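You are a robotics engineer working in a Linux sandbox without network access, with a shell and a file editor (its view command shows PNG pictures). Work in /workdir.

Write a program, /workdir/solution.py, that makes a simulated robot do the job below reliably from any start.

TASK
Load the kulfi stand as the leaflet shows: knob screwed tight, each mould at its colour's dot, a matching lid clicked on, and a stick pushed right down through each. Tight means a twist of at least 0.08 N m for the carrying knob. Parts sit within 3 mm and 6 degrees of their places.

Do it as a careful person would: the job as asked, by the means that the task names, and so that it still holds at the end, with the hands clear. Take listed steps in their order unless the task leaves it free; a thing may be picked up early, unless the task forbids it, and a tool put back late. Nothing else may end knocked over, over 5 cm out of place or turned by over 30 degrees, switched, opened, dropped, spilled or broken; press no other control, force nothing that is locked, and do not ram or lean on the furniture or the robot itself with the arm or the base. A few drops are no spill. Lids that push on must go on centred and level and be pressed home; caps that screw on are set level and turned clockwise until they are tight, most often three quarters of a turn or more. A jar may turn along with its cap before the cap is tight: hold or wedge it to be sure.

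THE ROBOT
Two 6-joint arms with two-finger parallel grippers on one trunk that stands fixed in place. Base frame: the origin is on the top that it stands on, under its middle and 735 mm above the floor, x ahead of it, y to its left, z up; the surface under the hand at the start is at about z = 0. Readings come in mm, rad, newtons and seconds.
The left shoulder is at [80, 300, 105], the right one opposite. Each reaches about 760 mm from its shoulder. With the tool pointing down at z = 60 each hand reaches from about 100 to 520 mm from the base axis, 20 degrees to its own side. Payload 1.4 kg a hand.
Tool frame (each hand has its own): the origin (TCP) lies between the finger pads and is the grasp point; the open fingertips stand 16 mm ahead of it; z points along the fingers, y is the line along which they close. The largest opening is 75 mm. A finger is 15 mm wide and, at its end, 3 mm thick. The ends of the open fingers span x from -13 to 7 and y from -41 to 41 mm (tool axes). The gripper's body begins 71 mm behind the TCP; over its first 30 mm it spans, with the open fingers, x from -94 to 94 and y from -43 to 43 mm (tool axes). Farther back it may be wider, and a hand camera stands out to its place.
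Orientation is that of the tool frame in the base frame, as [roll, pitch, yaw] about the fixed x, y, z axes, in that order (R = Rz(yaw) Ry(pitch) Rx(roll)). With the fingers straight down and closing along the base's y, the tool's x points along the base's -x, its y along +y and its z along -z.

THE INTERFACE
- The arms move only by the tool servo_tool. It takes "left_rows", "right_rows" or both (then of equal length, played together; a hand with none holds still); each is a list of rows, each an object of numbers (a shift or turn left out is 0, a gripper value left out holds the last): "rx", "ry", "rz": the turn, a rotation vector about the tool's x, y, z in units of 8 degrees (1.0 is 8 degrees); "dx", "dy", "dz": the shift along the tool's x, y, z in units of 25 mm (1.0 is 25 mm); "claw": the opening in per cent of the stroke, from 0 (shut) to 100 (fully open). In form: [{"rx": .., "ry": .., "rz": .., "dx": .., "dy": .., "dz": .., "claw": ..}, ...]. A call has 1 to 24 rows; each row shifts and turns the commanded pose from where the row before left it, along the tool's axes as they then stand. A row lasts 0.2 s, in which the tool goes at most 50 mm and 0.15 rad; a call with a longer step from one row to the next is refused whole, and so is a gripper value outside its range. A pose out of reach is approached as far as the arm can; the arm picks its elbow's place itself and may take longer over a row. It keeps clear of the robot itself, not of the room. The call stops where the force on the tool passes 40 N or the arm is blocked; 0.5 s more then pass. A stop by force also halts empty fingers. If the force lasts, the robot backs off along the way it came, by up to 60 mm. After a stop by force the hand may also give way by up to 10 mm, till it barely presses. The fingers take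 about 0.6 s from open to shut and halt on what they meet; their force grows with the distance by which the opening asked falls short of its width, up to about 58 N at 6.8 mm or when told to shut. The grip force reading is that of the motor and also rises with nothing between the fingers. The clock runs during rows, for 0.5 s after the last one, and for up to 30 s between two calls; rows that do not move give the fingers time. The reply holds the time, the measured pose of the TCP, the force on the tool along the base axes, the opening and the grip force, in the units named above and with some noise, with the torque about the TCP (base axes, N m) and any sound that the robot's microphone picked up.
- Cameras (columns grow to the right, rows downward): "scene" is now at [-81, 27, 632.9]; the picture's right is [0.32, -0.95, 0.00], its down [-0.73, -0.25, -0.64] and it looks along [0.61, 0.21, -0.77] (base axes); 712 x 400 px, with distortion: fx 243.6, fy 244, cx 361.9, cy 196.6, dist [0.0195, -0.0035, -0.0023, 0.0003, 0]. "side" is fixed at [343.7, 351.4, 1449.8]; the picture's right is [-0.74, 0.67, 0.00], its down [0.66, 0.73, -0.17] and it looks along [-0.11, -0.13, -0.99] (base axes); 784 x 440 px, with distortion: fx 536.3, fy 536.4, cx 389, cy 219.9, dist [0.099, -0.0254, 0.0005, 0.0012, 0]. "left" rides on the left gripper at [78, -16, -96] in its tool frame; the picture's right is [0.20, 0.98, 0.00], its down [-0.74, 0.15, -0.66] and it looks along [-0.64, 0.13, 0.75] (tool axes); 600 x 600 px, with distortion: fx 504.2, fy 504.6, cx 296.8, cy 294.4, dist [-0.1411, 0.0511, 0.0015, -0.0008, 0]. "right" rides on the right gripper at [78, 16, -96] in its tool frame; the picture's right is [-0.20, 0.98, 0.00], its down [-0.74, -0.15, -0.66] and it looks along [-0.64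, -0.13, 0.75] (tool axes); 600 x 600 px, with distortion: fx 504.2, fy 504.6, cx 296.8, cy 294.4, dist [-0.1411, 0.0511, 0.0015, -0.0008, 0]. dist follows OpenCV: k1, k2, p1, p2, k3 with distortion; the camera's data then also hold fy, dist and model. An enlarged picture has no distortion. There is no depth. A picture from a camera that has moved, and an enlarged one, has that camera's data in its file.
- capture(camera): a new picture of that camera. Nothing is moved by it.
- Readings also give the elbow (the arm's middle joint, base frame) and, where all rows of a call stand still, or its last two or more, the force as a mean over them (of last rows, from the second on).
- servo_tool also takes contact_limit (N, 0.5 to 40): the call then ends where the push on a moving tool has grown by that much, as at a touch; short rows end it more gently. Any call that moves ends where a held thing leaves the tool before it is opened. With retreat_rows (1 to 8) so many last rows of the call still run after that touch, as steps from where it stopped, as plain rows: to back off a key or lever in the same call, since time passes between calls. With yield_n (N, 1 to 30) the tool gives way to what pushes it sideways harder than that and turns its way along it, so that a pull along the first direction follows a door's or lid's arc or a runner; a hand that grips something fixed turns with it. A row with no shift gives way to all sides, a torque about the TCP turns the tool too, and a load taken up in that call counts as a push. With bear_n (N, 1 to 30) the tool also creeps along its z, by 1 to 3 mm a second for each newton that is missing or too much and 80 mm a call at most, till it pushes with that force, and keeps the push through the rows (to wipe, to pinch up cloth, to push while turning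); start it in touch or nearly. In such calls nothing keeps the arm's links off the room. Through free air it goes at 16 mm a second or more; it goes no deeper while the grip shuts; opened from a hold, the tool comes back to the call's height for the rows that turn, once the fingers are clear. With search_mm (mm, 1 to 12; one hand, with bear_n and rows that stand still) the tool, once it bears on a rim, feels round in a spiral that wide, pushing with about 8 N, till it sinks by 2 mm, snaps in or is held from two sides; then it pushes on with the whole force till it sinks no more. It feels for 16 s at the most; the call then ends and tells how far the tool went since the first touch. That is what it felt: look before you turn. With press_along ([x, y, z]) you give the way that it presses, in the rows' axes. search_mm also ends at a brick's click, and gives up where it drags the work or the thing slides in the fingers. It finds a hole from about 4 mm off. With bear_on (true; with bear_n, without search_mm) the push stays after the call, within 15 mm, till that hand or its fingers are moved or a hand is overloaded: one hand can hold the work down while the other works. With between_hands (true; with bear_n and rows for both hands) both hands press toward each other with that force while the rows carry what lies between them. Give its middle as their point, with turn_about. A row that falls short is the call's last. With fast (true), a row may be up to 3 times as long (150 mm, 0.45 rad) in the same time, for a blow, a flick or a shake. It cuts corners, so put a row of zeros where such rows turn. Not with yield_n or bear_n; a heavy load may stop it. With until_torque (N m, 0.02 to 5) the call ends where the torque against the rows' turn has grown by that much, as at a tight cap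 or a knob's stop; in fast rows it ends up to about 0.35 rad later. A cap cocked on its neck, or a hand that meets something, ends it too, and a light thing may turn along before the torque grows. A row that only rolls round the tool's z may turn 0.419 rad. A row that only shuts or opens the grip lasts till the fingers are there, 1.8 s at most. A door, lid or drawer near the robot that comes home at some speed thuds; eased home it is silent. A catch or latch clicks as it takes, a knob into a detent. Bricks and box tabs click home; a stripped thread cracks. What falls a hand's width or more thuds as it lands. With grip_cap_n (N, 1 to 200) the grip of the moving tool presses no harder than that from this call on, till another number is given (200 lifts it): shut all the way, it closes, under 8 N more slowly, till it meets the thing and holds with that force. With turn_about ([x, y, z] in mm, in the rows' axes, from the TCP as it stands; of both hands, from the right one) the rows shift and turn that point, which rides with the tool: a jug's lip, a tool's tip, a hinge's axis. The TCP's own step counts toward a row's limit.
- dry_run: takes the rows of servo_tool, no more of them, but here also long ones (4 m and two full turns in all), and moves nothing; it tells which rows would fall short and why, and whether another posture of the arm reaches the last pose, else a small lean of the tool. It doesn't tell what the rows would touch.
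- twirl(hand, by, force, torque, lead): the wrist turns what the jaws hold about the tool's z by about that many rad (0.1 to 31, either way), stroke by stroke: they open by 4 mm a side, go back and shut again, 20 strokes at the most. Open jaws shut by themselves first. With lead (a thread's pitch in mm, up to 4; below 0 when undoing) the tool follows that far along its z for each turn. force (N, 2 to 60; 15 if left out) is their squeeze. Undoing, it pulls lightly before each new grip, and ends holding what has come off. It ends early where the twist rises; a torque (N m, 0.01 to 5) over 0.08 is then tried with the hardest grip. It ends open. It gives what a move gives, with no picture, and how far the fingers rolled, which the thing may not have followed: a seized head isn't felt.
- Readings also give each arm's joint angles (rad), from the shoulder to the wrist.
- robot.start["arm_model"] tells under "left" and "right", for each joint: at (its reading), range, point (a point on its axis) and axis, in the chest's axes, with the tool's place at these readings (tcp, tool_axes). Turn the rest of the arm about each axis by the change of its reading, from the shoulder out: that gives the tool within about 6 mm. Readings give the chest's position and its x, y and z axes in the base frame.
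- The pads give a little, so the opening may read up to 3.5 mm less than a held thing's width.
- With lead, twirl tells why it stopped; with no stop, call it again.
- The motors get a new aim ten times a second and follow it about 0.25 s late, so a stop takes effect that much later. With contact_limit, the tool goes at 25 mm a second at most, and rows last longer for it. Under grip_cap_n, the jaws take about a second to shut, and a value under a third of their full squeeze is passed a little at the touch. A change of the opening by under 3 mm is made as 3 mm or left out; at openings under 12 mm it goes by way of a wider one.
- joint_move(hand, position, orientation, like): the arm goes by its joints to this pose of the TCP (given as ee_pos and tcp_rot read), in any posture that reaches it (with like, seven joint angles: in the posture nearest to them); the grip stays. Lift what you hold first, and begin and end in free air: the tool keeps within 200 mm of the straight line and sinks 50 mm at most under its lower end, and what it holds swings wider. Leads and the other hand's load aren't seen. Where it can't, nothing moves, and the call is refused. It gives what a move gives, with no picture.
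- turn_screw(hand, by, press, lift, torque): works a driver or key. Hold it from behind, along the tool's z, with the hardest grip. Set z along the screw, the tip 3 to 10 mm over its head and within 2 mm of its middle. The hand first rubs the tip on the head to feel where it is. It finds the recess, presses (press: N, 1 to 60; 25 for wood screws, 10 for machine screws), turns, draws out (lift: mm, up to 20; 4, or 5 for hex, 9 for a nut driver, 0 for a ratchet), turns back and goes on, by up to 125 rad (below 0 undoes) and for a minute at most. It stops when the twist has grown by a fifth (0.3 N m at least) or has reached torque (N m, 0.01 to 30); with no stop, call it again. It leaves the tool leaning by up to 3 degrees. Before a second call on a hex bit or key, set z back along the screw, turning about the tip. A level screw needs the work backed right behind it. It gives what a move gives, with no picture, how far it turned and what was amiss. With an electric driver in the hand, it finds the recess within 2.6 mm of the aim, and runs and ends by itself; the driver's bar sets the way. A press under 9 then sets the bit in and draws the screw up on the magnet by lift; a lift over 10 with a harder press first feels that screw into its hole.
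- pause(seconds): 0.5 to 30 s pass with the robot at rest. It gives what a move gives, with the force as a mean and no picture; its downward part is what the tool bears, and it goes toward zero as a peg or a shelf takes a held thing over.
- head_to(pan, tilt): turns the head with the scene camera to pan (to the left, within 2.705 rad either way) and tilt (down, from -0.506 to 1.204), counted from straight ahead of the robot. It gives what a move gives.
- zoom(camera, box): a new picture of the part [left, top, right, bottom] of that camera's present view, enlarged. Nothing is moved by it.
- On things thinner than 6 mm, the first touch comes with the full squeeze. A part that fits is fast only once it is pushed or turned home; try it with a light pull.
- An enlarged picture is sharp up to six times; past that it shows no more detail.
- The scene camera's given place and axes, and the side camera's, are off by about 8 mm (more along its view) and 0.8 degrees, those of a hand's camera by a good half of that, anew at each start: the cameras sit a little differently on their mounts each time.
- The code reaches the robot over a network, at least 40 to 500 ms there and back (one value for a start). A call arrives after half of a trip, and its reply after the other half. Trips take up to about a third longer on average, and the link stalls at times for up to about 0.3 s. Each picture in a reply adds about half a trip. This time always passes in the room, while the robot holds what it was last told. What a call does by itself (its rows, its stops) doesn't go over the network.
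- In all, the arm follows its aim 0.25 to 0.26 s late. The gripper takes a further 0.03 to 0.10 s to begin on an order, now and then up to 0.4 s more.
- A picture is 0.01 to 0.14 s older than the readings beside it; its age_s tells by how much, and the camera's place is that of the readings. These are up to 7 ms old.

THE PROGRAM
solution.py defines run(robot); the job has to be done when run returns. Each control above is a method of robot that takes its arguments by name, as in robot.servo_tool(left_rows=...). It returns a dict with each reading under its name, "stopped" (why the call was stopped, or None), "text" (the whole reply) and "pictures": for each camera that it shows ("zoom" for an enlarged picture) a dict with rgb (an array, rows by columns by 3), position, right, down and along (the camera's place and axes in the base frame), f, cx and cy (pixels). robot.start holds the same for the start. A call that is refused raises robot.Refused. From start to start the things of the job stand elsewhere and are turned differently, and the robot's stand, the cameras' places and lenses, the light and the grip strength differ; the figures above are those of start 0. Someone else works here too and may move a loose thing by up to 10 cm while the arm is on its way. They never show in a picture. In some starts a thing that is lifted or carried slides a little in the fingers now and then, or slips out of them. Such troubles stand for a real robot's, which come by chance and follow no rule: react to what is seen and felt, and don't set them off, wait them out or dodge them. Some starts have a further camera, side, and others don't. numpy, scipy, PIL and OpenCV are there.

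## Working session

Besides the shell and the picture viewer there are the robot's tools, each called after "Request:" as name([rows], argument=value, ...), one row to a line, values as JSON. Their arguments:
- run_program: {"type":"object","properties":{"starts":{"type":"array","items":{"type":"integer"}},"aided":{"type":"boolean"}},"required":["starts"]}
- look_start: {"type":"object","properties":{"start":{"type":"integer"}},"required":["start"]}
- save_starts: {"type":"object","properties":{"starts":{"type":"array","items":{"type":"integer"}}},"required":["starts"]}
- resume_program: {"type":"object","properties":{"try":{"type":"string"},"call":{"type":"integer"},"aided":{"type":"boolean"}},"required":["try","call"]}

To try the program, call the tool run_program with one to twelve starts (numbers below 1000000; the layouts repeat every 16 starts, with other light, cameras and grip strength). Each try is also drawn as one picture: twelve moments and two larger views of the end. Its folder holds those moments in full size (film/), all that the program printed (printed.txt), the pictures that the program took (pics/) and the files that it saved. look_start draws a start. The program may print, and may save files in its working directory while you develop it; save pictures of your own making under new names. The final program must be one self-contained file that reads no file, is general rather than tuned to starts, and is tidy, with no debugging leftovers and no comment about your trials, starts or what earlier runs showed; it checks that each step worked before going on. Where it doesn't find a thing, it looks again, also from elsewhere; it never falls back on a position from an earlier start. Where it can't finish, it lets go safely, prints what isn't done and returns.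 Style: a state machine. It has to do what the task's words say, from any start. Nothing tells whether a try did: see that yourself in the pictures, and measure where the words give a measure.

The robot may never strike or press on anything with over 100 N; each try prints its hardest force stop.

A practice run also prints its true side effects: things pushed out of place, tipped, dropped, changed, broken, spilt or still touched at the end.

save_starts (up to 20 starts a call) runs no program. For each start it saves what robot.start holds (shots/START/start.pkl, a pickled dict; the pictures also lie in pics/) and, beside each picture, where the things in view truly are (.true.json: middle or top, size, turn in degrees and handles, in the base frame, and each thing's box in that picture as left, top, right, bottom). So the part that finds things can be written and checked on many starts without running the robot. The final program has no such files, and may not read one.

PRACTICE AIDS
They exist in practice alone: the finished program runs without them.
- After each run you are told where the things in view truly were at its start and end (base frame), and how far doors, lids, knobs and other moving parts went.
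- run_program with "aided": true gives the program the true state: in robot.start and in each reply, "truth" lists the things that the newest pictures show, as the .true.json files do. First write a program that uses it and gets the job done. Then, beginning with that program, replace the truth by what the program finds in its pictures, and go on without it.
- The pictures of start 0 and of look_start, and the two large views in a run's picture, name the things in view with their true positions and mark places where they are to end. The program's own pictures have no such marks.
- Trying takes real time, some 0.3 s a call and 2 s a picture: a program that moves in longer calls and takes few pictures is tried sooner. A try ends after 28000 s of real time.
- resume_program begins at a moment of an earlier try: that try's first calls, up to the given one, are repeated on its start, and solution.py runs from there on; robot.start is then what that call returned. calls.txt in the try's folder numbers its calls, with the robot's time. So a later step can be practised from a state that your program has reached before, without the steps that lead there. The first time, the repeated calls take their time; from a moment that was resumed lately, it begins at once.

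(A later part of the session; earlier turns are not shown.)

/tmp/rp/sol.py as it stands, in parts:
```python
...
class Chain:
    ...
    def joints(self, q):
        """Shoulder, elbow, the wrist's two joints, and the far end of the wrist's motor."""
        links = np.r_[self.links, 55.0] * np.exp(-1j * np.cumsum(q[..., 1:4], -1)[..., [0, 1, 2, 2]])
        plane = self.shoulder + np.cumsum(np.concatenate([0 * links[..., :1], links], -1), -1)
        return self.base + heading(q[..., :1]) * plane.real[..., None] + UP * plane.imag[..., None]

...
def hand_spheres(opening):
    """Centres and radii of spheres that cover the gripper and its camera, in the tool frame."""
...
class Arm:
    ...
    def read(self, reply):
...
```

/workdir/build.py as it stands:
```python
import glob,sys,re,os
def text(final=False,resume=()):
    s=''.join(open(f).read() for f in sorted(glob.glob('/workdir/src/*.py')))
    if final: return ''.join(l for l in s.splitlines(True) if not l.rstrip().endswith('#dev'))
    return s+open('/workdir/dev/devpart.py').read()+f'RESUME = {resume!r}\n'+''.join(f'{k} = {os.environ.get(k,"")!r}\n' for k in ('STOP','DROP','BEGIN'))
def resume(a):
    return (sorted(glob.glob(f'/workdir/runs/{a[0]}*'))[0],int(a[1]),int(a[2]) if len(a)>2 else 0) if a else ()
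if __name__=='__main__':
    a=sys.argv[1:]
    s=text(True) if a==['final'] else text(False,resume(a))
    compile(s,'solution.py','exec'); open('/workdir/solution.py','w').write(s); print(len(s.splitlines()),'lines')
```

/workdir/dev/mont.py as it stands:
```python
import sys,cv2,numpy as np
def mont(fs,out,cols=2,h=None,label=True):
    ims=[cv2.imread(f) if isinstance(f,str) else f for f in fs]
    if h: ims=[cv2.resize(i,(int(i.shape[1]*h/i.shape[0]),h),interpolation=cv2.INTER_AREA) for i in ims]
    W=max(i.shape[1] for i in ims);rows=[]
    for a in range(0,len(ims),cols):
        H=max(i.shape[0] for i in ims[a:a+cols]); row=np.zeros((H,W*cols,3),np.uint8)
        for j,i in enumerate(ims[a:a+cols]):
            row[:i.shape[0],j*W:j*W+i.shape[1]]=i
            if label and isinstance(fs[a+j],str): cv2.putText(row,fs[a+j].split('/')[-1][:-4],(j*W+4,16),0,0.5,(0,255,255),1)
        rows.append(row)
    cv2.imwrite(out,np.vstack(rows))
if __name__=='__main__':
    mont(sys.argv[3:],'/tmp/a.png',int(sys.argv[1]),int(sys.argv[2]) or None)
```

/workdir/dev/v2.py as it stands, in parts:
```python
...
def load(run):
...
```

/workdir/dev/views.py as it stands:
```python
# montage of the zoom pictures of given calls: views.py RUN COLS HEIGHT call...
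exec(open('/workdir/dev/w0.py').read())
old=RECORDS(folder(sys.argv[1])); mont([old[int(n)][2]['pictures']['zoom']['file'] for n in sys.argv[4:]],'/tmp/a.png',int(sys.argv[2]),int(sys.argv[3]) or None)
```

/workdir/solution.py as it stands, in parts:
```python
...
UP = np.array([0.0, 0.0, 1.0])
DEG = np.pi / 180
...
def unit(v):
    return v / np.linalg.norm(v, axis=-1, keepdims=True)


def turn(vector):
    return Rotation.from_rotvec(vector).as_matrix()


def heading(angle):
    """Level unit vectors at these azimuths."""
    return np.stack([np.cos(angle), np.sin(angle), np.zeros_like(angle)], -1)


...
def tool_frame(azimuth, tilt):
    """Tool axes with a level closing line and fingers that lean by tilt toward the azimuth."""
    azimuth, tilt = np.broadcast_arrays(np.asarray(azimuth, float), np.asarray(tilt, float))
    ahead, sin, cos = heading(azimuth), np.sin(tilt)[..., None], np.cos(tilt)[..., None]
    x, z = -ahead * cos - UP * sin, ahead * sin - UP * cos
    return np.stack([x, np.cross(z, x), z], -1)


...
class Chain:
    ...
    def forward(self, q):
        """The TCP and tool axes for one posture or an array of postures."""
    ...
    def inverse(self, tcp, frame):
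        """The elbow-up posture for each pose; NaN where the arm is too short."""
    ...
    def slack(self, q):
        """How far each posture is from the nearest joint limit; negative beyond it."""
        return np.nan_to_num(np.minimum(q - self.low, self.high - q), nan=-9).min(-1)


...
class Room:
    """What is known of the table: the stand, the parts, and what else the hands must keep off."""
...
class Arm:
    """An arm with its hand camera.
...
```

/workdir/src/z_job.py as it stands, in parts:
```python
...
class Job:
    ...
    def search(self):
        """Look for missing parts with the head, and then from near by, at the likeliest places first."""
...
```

View /tmp/a.png

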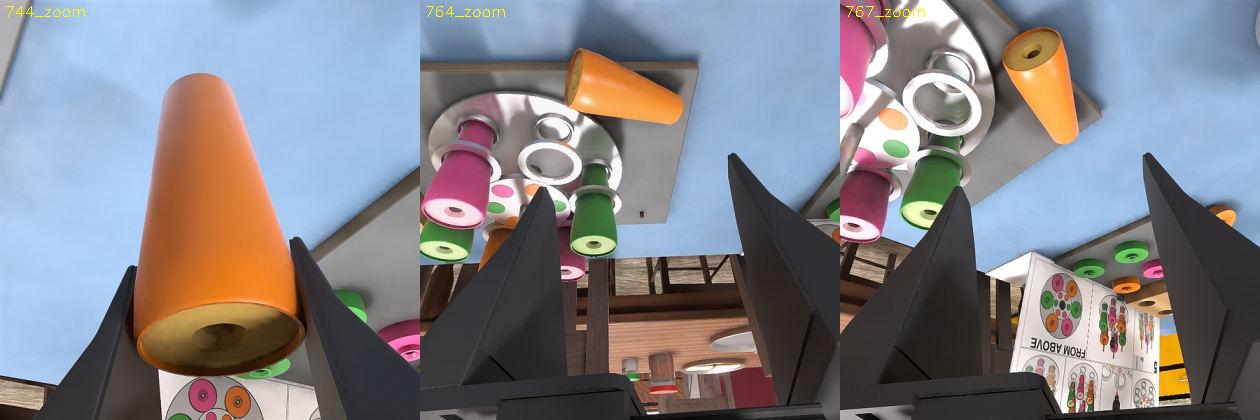

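```bash
cd /workdir && python3 - <<'EOF'
import build
s=build.text()
s+='''
def run(robot):
    arm=Arm(robot,'left',Room()); rng=np.random.default_rng(1); out=[]
    q0=arm.posture
    while len(out)<260:
        a=rng.uniform(-110,110)*DEG; p=arm.chain.base+heading(a)*rng.uniform(40,170)+UP*rng.uniform(10,190)
        fr=turn(heading(rng.uniform(0,6.28))*rng.uniform(0,45)*DEG)@tool_frame(a+rng.uniform(-110,110)*DEG,0)
        q=arm.chain.inverse(p,fr)
        if not arm.chain.slack(q)>0.05: continue
        far=arm.chain.inverse(p+unit((p-arm.chain.base)*[1,1,0])*130,fr)
        if not arm.chain.slack(far)>0.05: continue
        line=np.vstack([np.linspace(q0,far,7),np.linspace(far,q,19)[1:]]); tcp,frame=arm.chain.forward(line)
        shifts = np.einsum("ni,nij->nj", np.diff(tcp, axis=0), frame[:-1]) / 25
        turns = Rotation.from_matrix(frame[:-1].transpose(0, 2, 1) @ frame[1:]).as_rotvec() / (8 * DEG)
        rows=[dict(zip(("dx", "dy", "dz", "rx", "ry", "rz"), map(float, row))) for row in np.hstack([shifts, turns])]
        try: r=robot.dry_run(left_rows=rows)
        except robot.Refused as e: continue
        out.append((line,r['text']))
    pickle.dump((out,{k:v for k,v in robot.start.items() if k!='truth'}),open('dry.pkl','wb'))
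'''
open('solution.py','w').write(s)
EOF
```

```text
(no output)
```

Request:
run_program(starts=[9], aided=true)

```text
start 9: the program ran to its end; ended at 71 s after 260 calls; force stops 0; side effects: none; picture: runs/020_start9/film.png
truly, at the start (base frame, mm): pista kulfi mould middle [288.0, 455.0, 57.0], turned -90.0 degrees; bamboo stick middle [208.0, -335.0, 70.0], turned -90.0 degrees; mango kulfi mould middle [213.0, 375.0, 57.0], turned -90.0 degrees; bamboo stick middle [278.0, -335.0, 70.0], turned -90.0 degrees; rose kulfi mould middle [363.0, 455.0, 57.0], turned -90.0 degrees; bamboo stick middle [348.0, -335.0, 70.0], turned -90.0 degrees; pista kulfi mould middle [363.0, 375.0, 57.0], turned -90.0 degrees; bamboo stick middle [228.0, -385.0, 70.0], turned -90.0 degrees; mango kulfi mould middle [127.0, 433.0, 16.0], turned 115.0 degrees; bamboo stick middle [298.0, -385.0, 70.0], turned -90.0 degrees; rose kulfi mould middle [288.0, 375.0, 57.0], turned -90.0 degrees; bamboo stick middle [368.0, -385.0, 70.0], turned -90.0 degrees; carrying knob middle [373.0, -70.0, 29.0], turned -90.0 degrees; mould lid middle [288.0, 200.0, 21.0], turned -90.0 degrees; mould lid middle [363.0, 307.0, 21.0], turned 80.0 degrees; mould lid middle [209.0, 285.0, 21.0], turned -90.0 degrees
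truly, at the end (base frame, mm): pista kulfi mould middle [288.0, 455.0, 57.0], turned -90.0 degrees; bamboo stick middle [208.0, -335.0, 70.0], turned -90.0 degrees; mango kulfi mould middle [213.0, 375.0, 57.0], turned -90.0 degrees; bamboo stick middle [278.0, -335.0, 70.0], turned -90.0 degrees; rose kulfi mould middle [363.0, 455.0, 57.0], turned -90.0 degrees; bamboo stick middle [348.0, -335.0, 70.0], turned -90.0 degrees; pista kulfi mould middle [363.0, 375.0, 57.0], turned -90.0 degrees; bamboo stick middle [228.0, -385.0, 70.0], turned -90.0 degrees; mango kulfi mould middle [127.0, 433.0, 16.0], turned 115.0 degrees; bamboo stick middle [298.0, -385.0, 70.0], turned -90.0 degrees; rose kulfi mould middle [288.0, 375.0, 57.0], turned -90.0 degrees; bamboo stick middle [368.0, -385.0, 70.0], turned -90.0 degrees; carrying knob middle [373.0, -70.0, 29.0], turned -90.0 degrees; mould lid middle [288.0, 200.0, 21.0], turned -90.0 degrees; mould lid middle [363.0, 307.0, 21.0], turned 80.0 degrees; mould lid middle [209.0, 285.0, 21.0], turned -90.0 degrees
```

```bash
cd /workdir && cat > dev/w3.py <<'EOF'
exec(open('/workdir/dev/w0.py').read())
import re
out,st=pickle.load(open('/workdir/runs/020_start9/dry.pkl','rb'))
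class R: pass
rb=R(); rb.start=st; arm=Arm(rb,'left',Room())
for t in list(dict.fromkeys(o[1] for o in out))[:5]: print(t[:500].replace('\n',' | '))
ok=[];bad=[]
for line,t in out:
    m=re.findall(r'row (\d+)[^;]*?body',t); first=re.search(r'row (\d+)',t)
    if not first: ok+=list(line[7:]); continue
    k=int(first.group(1)); ok+=list(line[7:k])
    if m and int(m[0])==k: bad.append(line[k])
ok,bad=np.array(ok),np.array(bad); print(len(ok),len(bad)); pickle.dump((ok,bad),open('/workdir/cache/dry.pkl','wb'))
def own(q):
    c,r=hand_spheres(75); c,r=np.vstack([c,arm.mount.origin+[7,0,-9]]),np.r_[r,22]
    tcp,fr=arm.chain.forward(q); hand=tcp[:,None]+c@fr.transpose(0,2,1); sh,el=arm.chain.joints(q)[:,:2].transpose(1,0,2)
    return np.array([(np.linalg.norm(hand-ce[...,None,:],axis=-1)-48-r).min(1) for ce in (arm.chain.base+40*UP,sh,(2*sh+el)/3,(sh+2*el)/3)]).T
a,b=own(ok),own(bad)
print('ok',np.percentile(a.min(1),[0,1,5,10,25]),'bad',np.percentile(b.min(1),[0,25,50,75,90,95,100]))
for i in np.argsort(-b.min(1))[:25]: print(b[i].round(),(bad[i]/DEG).round(),(arm.chain.forward(bad[i])[0]-arm.chain.base).round())
EOF
python3 dev/w3.py
```

```text
left hand would fall short: row 24 (row 24: the arm would meet the robot's body; short by 8.0 mm and 0.0 rad; no clear posture reaches the last pose from here; it does with the tool turned by [-0.262, 0.07, 0.0] rad about the base axes)
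every row is in reach
left hand would fall short: row 24 (row 24: the arm would meet the robot's body; short by 4.0 mm and 0.0 rad; no clear posture reaches the last pose from here; it does with the tool turned by [-0.14, 0.227, -0.017] rad about the base axes)
left hand would fall short: row 14, 15, 16, 17, 18, 19, 20, 21, 22, 23, 24 (row 14: the arm would meet the robot's body; short by 7.0 mm and 0.0 rad; no clear posture reaches the last pose from here; it does with the tool turned by [0.175, 0.489, 0.105] rad about the base axes)
left hand would fall short: row 6, 7, 8, 9, 10, 11, 12, 13, 14, 15, 16, 17, 18, 19, 20, 21, 22, 23, 24 (row 6: the arm would meet the robot's body; short by 34.0 mm and 0.175 rad; no clear posture reaches the last pose from here; it does with the tool turned by [0.384, 0.297, 0.192] rad about the base axes)
3339 169
ok [-22.86 -10.14  -1.67   4.98  20.03] bad [-28.21 -11.71  -5.83  11.76  74.43  96.39 138.63]
[158. 139. 168. 195.] [-96.  -4.  42. -55.   8.  67.] [ -48. -284.   28.]
[171. 150. 137. 154.] [-75.  27.  15. -21. -19.  49.] [ -18. -268.   25.]
[143. 121. 147. 181.] [-77.   2.  38. -41. -13.  79.] [ -18. -263.   30.]
[221. 175. 131. 120.] [-101.   20.   -3.   -9.   22.   34.] [ -18. -295.  107.]
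[156. 118. 117. 153.] [-84.   6.  21. -30. -33. -48.] [ -35. -280.   76.]
[130. 111. 143. 179.] [-77.  -6.  46. -48. -25.  88.] [ -54. -265.   53.]
[161. 138. 117. 107.] [-79.  18.  13. -13. -16.  30.] [ -22. -243.   74.]
[123. 102. 116. 160.] [-101.    4.   37.  -38.    0.  -55.] [  -6. -231.   16.]
[170. 118.  97. 119.] [-116.    2.   14.  -18.   30.   32.] [ -51. -252.  128.]
[131.  95.  96. 137.] [-100.    5.   27.  -17.   11.  -71.] [  35. -218.   71.]
[158. 115.  91. 113.] [-96.  16.  15. -22.  24.  22.] [  26. -259.   62.]
[196. 141.  95.  90.] [-95.  10.   6. -17.  -2.   8.] [ -35. -274.  112.]
[112.  86. 119. 159.] [-95.  -4.  42. -39.  12. -61.] [  53. -222.   37.]
[165. 116.  83.  96.] [-94.  12.  16. -21.  -1. -29.] [   1. -252.   64.]
[103.  81. 128. 178.] [-115.  -21.   55.  -54.   23.   51.] [ -64. -215.   32.]
[141.  94.  81. 114.] [-91.   5.  25. -32.   3. -28.] [  27. -252.   54.]
[160. 116.  79.  89.] [-107.   23.   15.  -24.   40.   -4.] [  27. -283.   64.]
[106.  73.  99. 150.] [-114.   -4.   39.  -29.   15.  -67.] [  -6. -211.   56.]
[202. 146.  90.  72.] [-104.   17.    1.  -11.    2.   -9.] [ -53. -271.  105.]
[121.  75.  67. 109.] [-87.   6.  29. -35.  14. -17.] [  67. -236.   45.]
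[148.  94.  66.  91.] [-85.   6.  19. -26.  -8.  -8.] [   5. -252.   78.]
[ 95.  66.  89. 144.] [-84.   3.  36. -20. -19. -95.] [   9. -186.   29.]
[133.  83.  63.  96.] [-105.    7.   23.  -27.   29.    4.] [  15. -252.   78.]
[152.  96.  50.  59.] [-94.  14.  17. -14.  25.   1.] [  56. -220.   86.]
[63. 53. 47. 71.] [-92.  16.  34. -17.  13. -36.] [  57. -142.   37.]
```

```bash
cd /workdir && ls && wc -l src/*.py && ls runs | tail -20
```

```text
build.py
cache
dev
pics
replay.py
runs
shots
solution.py
src
start0
    88 src/a_head.py
    69 src/b_kin.py
   401 src/c_vis.py
   151 src/d_room.py
   327 src/e_arm.py
    83 src/f_cal.py
   295 src/g_look.py
   280 src/h_hand.py
   358 src/z_job.py
  2052 total
012_start2
012_start9
013_start2
014_start2
015_start2
015_start9
016_start2
016_start9
017_start0
017_start1
017_start10
017_start13
017_start14
017_start3
017_start5
017_start8
018_start2
018_start9
019_start9
020_start9
```

```bash
cd /workdir && cat src/a_head.py src/b_kin.py src/d_room.py
```

```text
"""Load the kulfi stand: knob, moulds, lids and sticks, in the leaflet's order.

Both arms are first calibrated against the stand with their hand cameras. The left hand
brings moulds and lids to a free spot of the table, and the right hand fits them.
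Every part is measured by fitting its outline to a picture: before it is taken, while it
is held, and after it is let go. Lengths are in mm and angles in rad, in the base frame.
"""
from dataclasses import dataclass
from itertools import product

import cv2
import numpy as np
from scipy.optimize import least_squares
from scipy.spatial.transform import Rotation

UP = np.array([0.0, 0.0, 1.0])
DEG = np.pi / 180
FLAVOURS = ["pink", "green", "orange"]
# Hue and its leeway in degrees, the least saturation and the least brightness.
TINTS = {"pink": (335, 34, 0.09, 0.1), "green": (112, 42, 0.08, 0.1), "orange": (29, 21, 0.22, 0.1),
         "full pink": (338, 24, 0.38, 0.25), "full green": (106, 28, 0.36, 0.15), "full orange": (25, 14, 0.62, 0.33),
         "wood": (34, 18, 0.22, 0.2), "table": (210, 26, 0.1, 0.1)}

BOARD = 12.0            # top of the two boards
HOLDER = 42.0           # top of the mould rack and of the stick block
DECK = 63.0             # the stand's plate with the dots and rings
POST_TOP = 141.8        # end of the stand's threaded stud
KNOB_SEAT = 130.3       # shoulder that the knob is screwed down on
THREAD = 6.0            # how far the knob goes down while it is screwed on, at 1 mm a turn
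MOULD_SEAT = 18.0       # foot of a mould in the stand
LID_SEAT = 80.0         # a lid's lower edge over the foot of its mould
STICK_SEAT = 15.0       # a stick's lower end over the foot of its mould
DOT_CIRCLE = 29.0
RING_CIRCLE = 66.0
POST = 6                # the knob's place, numbered after the six rings


class Trouble(Exception):
    """A step did not work; the job goes on after a fresh look."""


# ---------------------------------------------------------------- geometry

def unit(v):
    return v / np.linalg.norm(v, axis=-1, keepdims=True)


def turn(vector):
    return Rotation.from_rotvec(vector).as_matrix()


def heading(angle):
    """Level unit vectors at these azimuths."""
    return np.stack([np.cos(angle), np.sin(angle), np.zeros_like(angle)], -1)


def lean(axis):
    """The angle between an axis and the vertical."""
    return float(np.arccos(np.clip(axis[2], -1, 1)))


def swing(a, b):
    """The shortest rotation that takes direction a to direction b."""
    normal = np.cross(a, b)
    size = np.linalg.norm(normal)
    if size < 1e-9:
        return np.eye(3) if a @ b > 0 else np.diag([1.0, -1.0, -1.0])
    return turn(normal / size * np.arctan2(size, a @ b))


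def tool_frame(azimuth, tilt):
    """Tool axes with a level closing line and fingers that lean by tilt toward the azimuth."""
    azimuth, tilt = np.broadcast_arrays(np.asarray(azimuth, float), np.asarray(tilt, float))
    ahead, sin, cos = heading(azimuth), np.sin(tilt)[..., None], np.cos(tilt)[..., None]
    x, z = -ahead * cos - UP * sin, ahead * sin - UP * cos
    return np.stack([x, np.cross(z, x), z], -1)


def angle_between(a, b):
    """The angle of the rotation between two sets of axes."""
    return np.arccos(np.clip(((a * b).sum((-2, -1)) - 1) / 2, -1, 1))


def gap(a, b):
    """The level distance between two points."""
    return float(np.hypot(a[0] - b[0], a[1] - b[1]))


# ---------------------------------------------------------------- kinematics

class Chain:
    """The six joints of an arm as turns about z, y, y, y, x and z from a square posture."""

    JOINTS = [0, 1, 3, 4, 5, 6]
    SQUARE = np.array([0, 0, 1, 1, 1, 0]) * np.pi / 2
    AXES = np.eye(3)[[2, 1, 1, 1, 0, 2]]
    TOOL = np.diag([-1.0, 1.0, -1.0])

    def __init__(self, model, chest):
        points = np.array(model["point"])[self.JOINTS] + chest
        axes = unit(np.array(model["axis"])[self.JOINTS])
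        tcp = np.array(model["tcp"]) + chest
        for i, change in enumerate(self.SQUARE - np.array(model["at"])[self.JOINTS]):
            rotation = turn(axes[i] * change)
            tcp = rotation @ (tcp - points[i]) + points[i]
            points[i + 1:] = (points[i + 1:] - points[i]) @ rotation.T + points[i]
            axes[i + 1:] = axes[i + 1:] @ rotation.T
        self.signs = np.sign((axes * self.AXES).sum(1))
        limits = self.angles(np.array(model["range"]).T)
        self.low, self.high = limits.min(0), limits.max(0)
        self.base = points[0] * [1, 1, 0]
        wrist = np.array([points[5, 0], self.base[1], points[4, 2]])
        self.hand = self.TOOL @ (tcp - wrist)
        # The joints in the arm's plane, as complex numbers: outward + 1j * upward.
        plane = [complex(p[0] - self.base[0], p[2]) for p in (*points[1:4], wrist)]
        self.shoulder, self.links = plane[0], np.diff(plane)

    def angles(self, readings):
        return (np.asarray(readings)[..., self.JOINTS] - self.SQUARE) * self.signs

    def forward(self, q):
        """The TCP and tool axes for one posture or an array of postures."""
        q = np.asarray(q)
        frame = np.eye(3)
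        for axis, angle in zip((0, 1, 4, 5), (q[..., 0], q[..., 1:4].sum(-1), q[..., 4], q[..., 5])):
            frame = frame @ turn(angle[..., None] * self.AXES[axis])
        frame = frame @ self.TOOL
        return self.joints(q)[..., 3, :] + frame @ self.hand, frame

    def joints(self, q):
        """Shoulder, elbow, the wrist's two joints, and the far end of the wrist's motor."""
        links = np.r_[self.links, 55.0] * np.exp(-1j * np.cumsum(q[..., 1:4], -1)[..., [0, 1, 2, 2]])
        plane = self.shoulder + np.cumsum(np.concatenate([0 * links[..., :1], links], -1), -1)
        return self.base + heading(q[..., :1]) * plane.real[..., None] + UP * plane.imag[..., None]

    def inverse(self, tcp, frame):
        """The elbow-up posture for each pose; NaN where the arm is too short."""
        wrist = tcp - frame @ self.hand - self.base
        yaw = np.arctan2(wrist[..., 1], wrist[..., 0])
        m = turn(-yaw[..., None] * UP) @ frame @ self.TOOL
        pitch = np.arctan2(m[..., 0, 2], m[..., 2, 2])
        reach = (np.hypot(wrist[..., 0], wrist[..., 1]) + 1j * wrist[..., 2]
                 - self.links[2] * np.exp(-1j * pitch) - self.shoulder)
        upper, fore = np.abs(self.links[:2])
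        with np.errstate(invalid="ignore"):
            bend = np.arccos((np.abs(reach) ** 2 - upper ** 2 - fore ** 2) / (2 * upper * fore))
        elbow = bend + np.angle(self.links[1] / self.links[0])
        shoulder = np.angle((self.links[0] + self.links[1] * np.exp(-1j * elbow)) * reach.conj())
        return np.stack([yaw, shoulder, elbow, pitch - shoulder - elbow,
                         np.arcsin(np.clip(-m[..., 1, 2], -1, 1)),
                         np.arctan2(m[..., 1, 0], m[..., 1, 1])], -1)

    def slack(self, q):
        """How far each posture is from the nearest joint limit; negative beyond it."""
        return np.nan_to_num(np.minimum(q - self.low, self.high - q), nan=-9).min(-1)


# ---------------------------------------------------------------- the room

@dataclass(eq=False)
class Part:
    shape: Turned
    colour: str
    pose: Pose
    ring: int = None        # the ring that it stands in or over
    done: bool = False      # fitted and checked
    lost: bool = False      # not where it was last seen
    home: bool = False      # felt or heard to go home
    setbacks: int = 0       # how often a step with it has failed

    def lose(self):
        self.ring, self.done, self.lost, self.home = None, False, True, False

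    def __str__(self):
        return f"{self.colour} {self.shape.name}" if self.colour in FLAVOURS else self.shape.name


@dataclass(eq=False)
class Box:
    low: np.ndarray
    high: np.ndarray


class Room:
    """What is known of the table: the stand, the parts, and what else the hands must keep off."""

    CELL = 2.0
    CORNER = np.array([0.0, -560.0])

    def __init__(self):
        self.stand = None
        self.parts = []
        self.holders = []       # the mould rack and the stick block
        self.leaflet = np.inf, 0.0      # x of its foot, y of its near end
        self.basket = np.inf    # y of its near rim
        self.bare = np.zeros((280, 610), bool)

    def all(self, shape):
        return [part for part in self.parts if part.shape is shape]

    def in_ring(self, shape, ring):
        return next((part for part in self.all(shape) if part.ring == ring), None)

    def seat(self, shape, ring):
        """Where a part of this shape belongs."""
        if shape is KNOB:
            return Pose(self.stand.at(KNOB_SEAT - DECK), self.stand.frame)
        if shape is MOULD:
            return Pose(self.stand.world(STAND.rings[ring] + UP * (MOULD_SEAT - DECK)), self.stand.frame)
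        if shape is LID:
            top, depth = self.in_ring(MOULD, ring).pose.at(MOULD.height), MOULD.height - LID_SEAT
        else:
            top, depth = self.in_ring(LID, ring).pose.at(LID.height), LID_SEAT + LID.height - STICK_SEAT
        return Pose(top - self.stand.axis * depth, self.stand.frame)

    def offset(self, part):
        """How far the top of a fitted part is aside of its place and above it, and how far it leans."""
        seat = self.seat(part.shape, part.ring)
        x, y, z = seat.local(part.pose.at(part.shape.height))
        return np.hypot(x, y), z - part.shape.height, lean(part.pose.axis @ seat.frame)

    def sits(self, part, leeway=0.0):
        """Whether a fitted part is in its place, as far as a picture can tell."""
        aside, above, leaning = self.offset(part)
        return aside < 2.9 + leeway and abs(above) < 2.4 + leeway and leaning < (5 + leeway) * DEG

    def shift_stand(self, move):
        """Move the stand, with what is fitted in it, by a rigid motion."""
        self.stand = carried(self.stand, move.origin, move.frame)
        for part in self.parts:
            if part.done:
                part.pose = carried(part.pose, move.origin, move.frame)

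    def cells(self):
        x, y = np.indices(self.bare.shape) * self.CELL + self.CORNER[:, None, None]
        return np.dstack([x, y, 0 * x])

    def note_table(self, view):
        """Mark where the view shows the bare table top."""
        cells = self.cells()
        blue = (view.paint("table", cells) > 0.9) & (sample(view.saturation, view.project(cells)) > 0.22)
        self.bare |= cv2.erode(blue.astype(np.uint8), np.ones((3, 3), np.uint8)) > 0

    def elbow_room(self, points):
        """How far the bare table top reaches round each point; parts that rest on it don't count."""
        bare, cells = self.bare.copy(), self.cells()
        for part in self.parts:
            if part.pose.world(part.shape.hull)[:, 2].min() < BOARD / 2 and not part.lost:
                bare |= np.linalg.norm(cells - part.pose.world(part.shape.middle), axis=-1) < 34
        reach = cv2.distanceTransform(bare.astype(np.uint8), cv2.DIST_L2, 5) * self.CELL
        return sample(reach, (points[..., 1::-1] - self.CORNER[::-1]) / self.CELL)

    def note_fixtures(self):
        """Place the holders round their parts, the leaflet behind them and the basket beside them."""
        self.holders = []
        for shape, rim in ((MOULD, [38, 40, 0]), (STICK, [42, 26, 0])):
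            feet = [p.pose.origin * [1, 1, 0] for p in self.all(shape) if lean(p.pose.axis) < 10 * DEG]
            feet = [foot for foot in feet if gap(foot, np.median(feet, 0)) < 130]
            if feet:
                self.holders.append(Box(np.min(feet, 0) - rim, np.max(feet, 0) + rim + UP * HOLDER))
                if shape is MOULD and len(feet) > 3:
                    self.basket = np.max(feet, 0)[1] + 70
        places = np.array([p.pose.origin for p in self.all(MOULD) + self.all(LID)] + [np.zeros(3)])
        self.leaflet = max(places[:, 0].max() + 35, self.stand.origin[0] + 118), self.stand.origin[1] + 270

    def cylinders(self, ignore):
        """(pose, radius, height) of everything round."""
        found = [(p.pose, p.shape.radius + 0.5, p.shape.height) for p in self.parts
                 if p not in ignore and not p.lost]
        if self.stand and STAND not in ignore:
            foot = upright(self.stand.origin * [1, 1, 0])
            found += [(foot, 94.0, DECK - 1.5), (foot, 5.0, POST_TOP)]
        return found

    def distance(self, points, ignore=(), beyond=40.0):
        """How far the points are from the nearest thing on the table; at most beyond."""
        flat = points.reshape(-1, 3)
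        nearest = np.full(len(flat), beyond)
        low = np.flatnonzero(flat[:, 2] < KNOB_SEAT + 45 + beyond)
        x, y, z = flat[low].T
        for pose, radius, height in self.cylinders(ignore):
            ends = np.array([pose.origin, pose.at(height)])
            (x0, y0, _), (x1, y1, z1) = ends.min(0) - radius - beyond, ends.max(0) + radius + beyond
            near = low[(x > x0) & (x < x1) & (y > y0) & (y < y1) & (z < z1)]
            local = pose.local(flat[near])
            outside = np.maximum(np.hypot(local[:, 0], local[:, 1]) - radius,
                                 np.abs(local[:, 2] - height / 2) - height / 2)
            nearest[near] = np.minimum(nearest[near], outside)
        for box in self.holders:
            if box not in ignore:
                nearest[low] = np.minimum(nearest[low], np.maximum(box.low - flat[low], flat[low] - box.high).max(1))
        return nearest.reshape(points.shape[:-1])

    def fence(self, points):
        """How far the points are from the leaflet, the basket, the trunk and the table's far side."""
        x, y, z = np.moveaxis(points, -1, 0)
        foot, end = self.leaflet
        leaflet = np.maximum(np.maximum((foot + 0.27 * z - x) * 0.96, end - y), z - 300)
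        return np.min([leaflet, np.maximum(self.basket - y, z - 100), np.hypot(x, y) - 55, foot + 170 - x], 0)

    def cover(self, *ignore, below=-np.inf):
        """A test for points that are too low, or that things other than the ignored ones hide."""
        def hidden(points, eye):
            rays = points[:, None] + unit(eye - points)[:, None] * np.arange(1.0, 170, 4.5)[:, None]
            return (self.distance(rays, ignore, 0.0) < -0.7).any(1) | (points[:, 2] < below)
        return hidden
```

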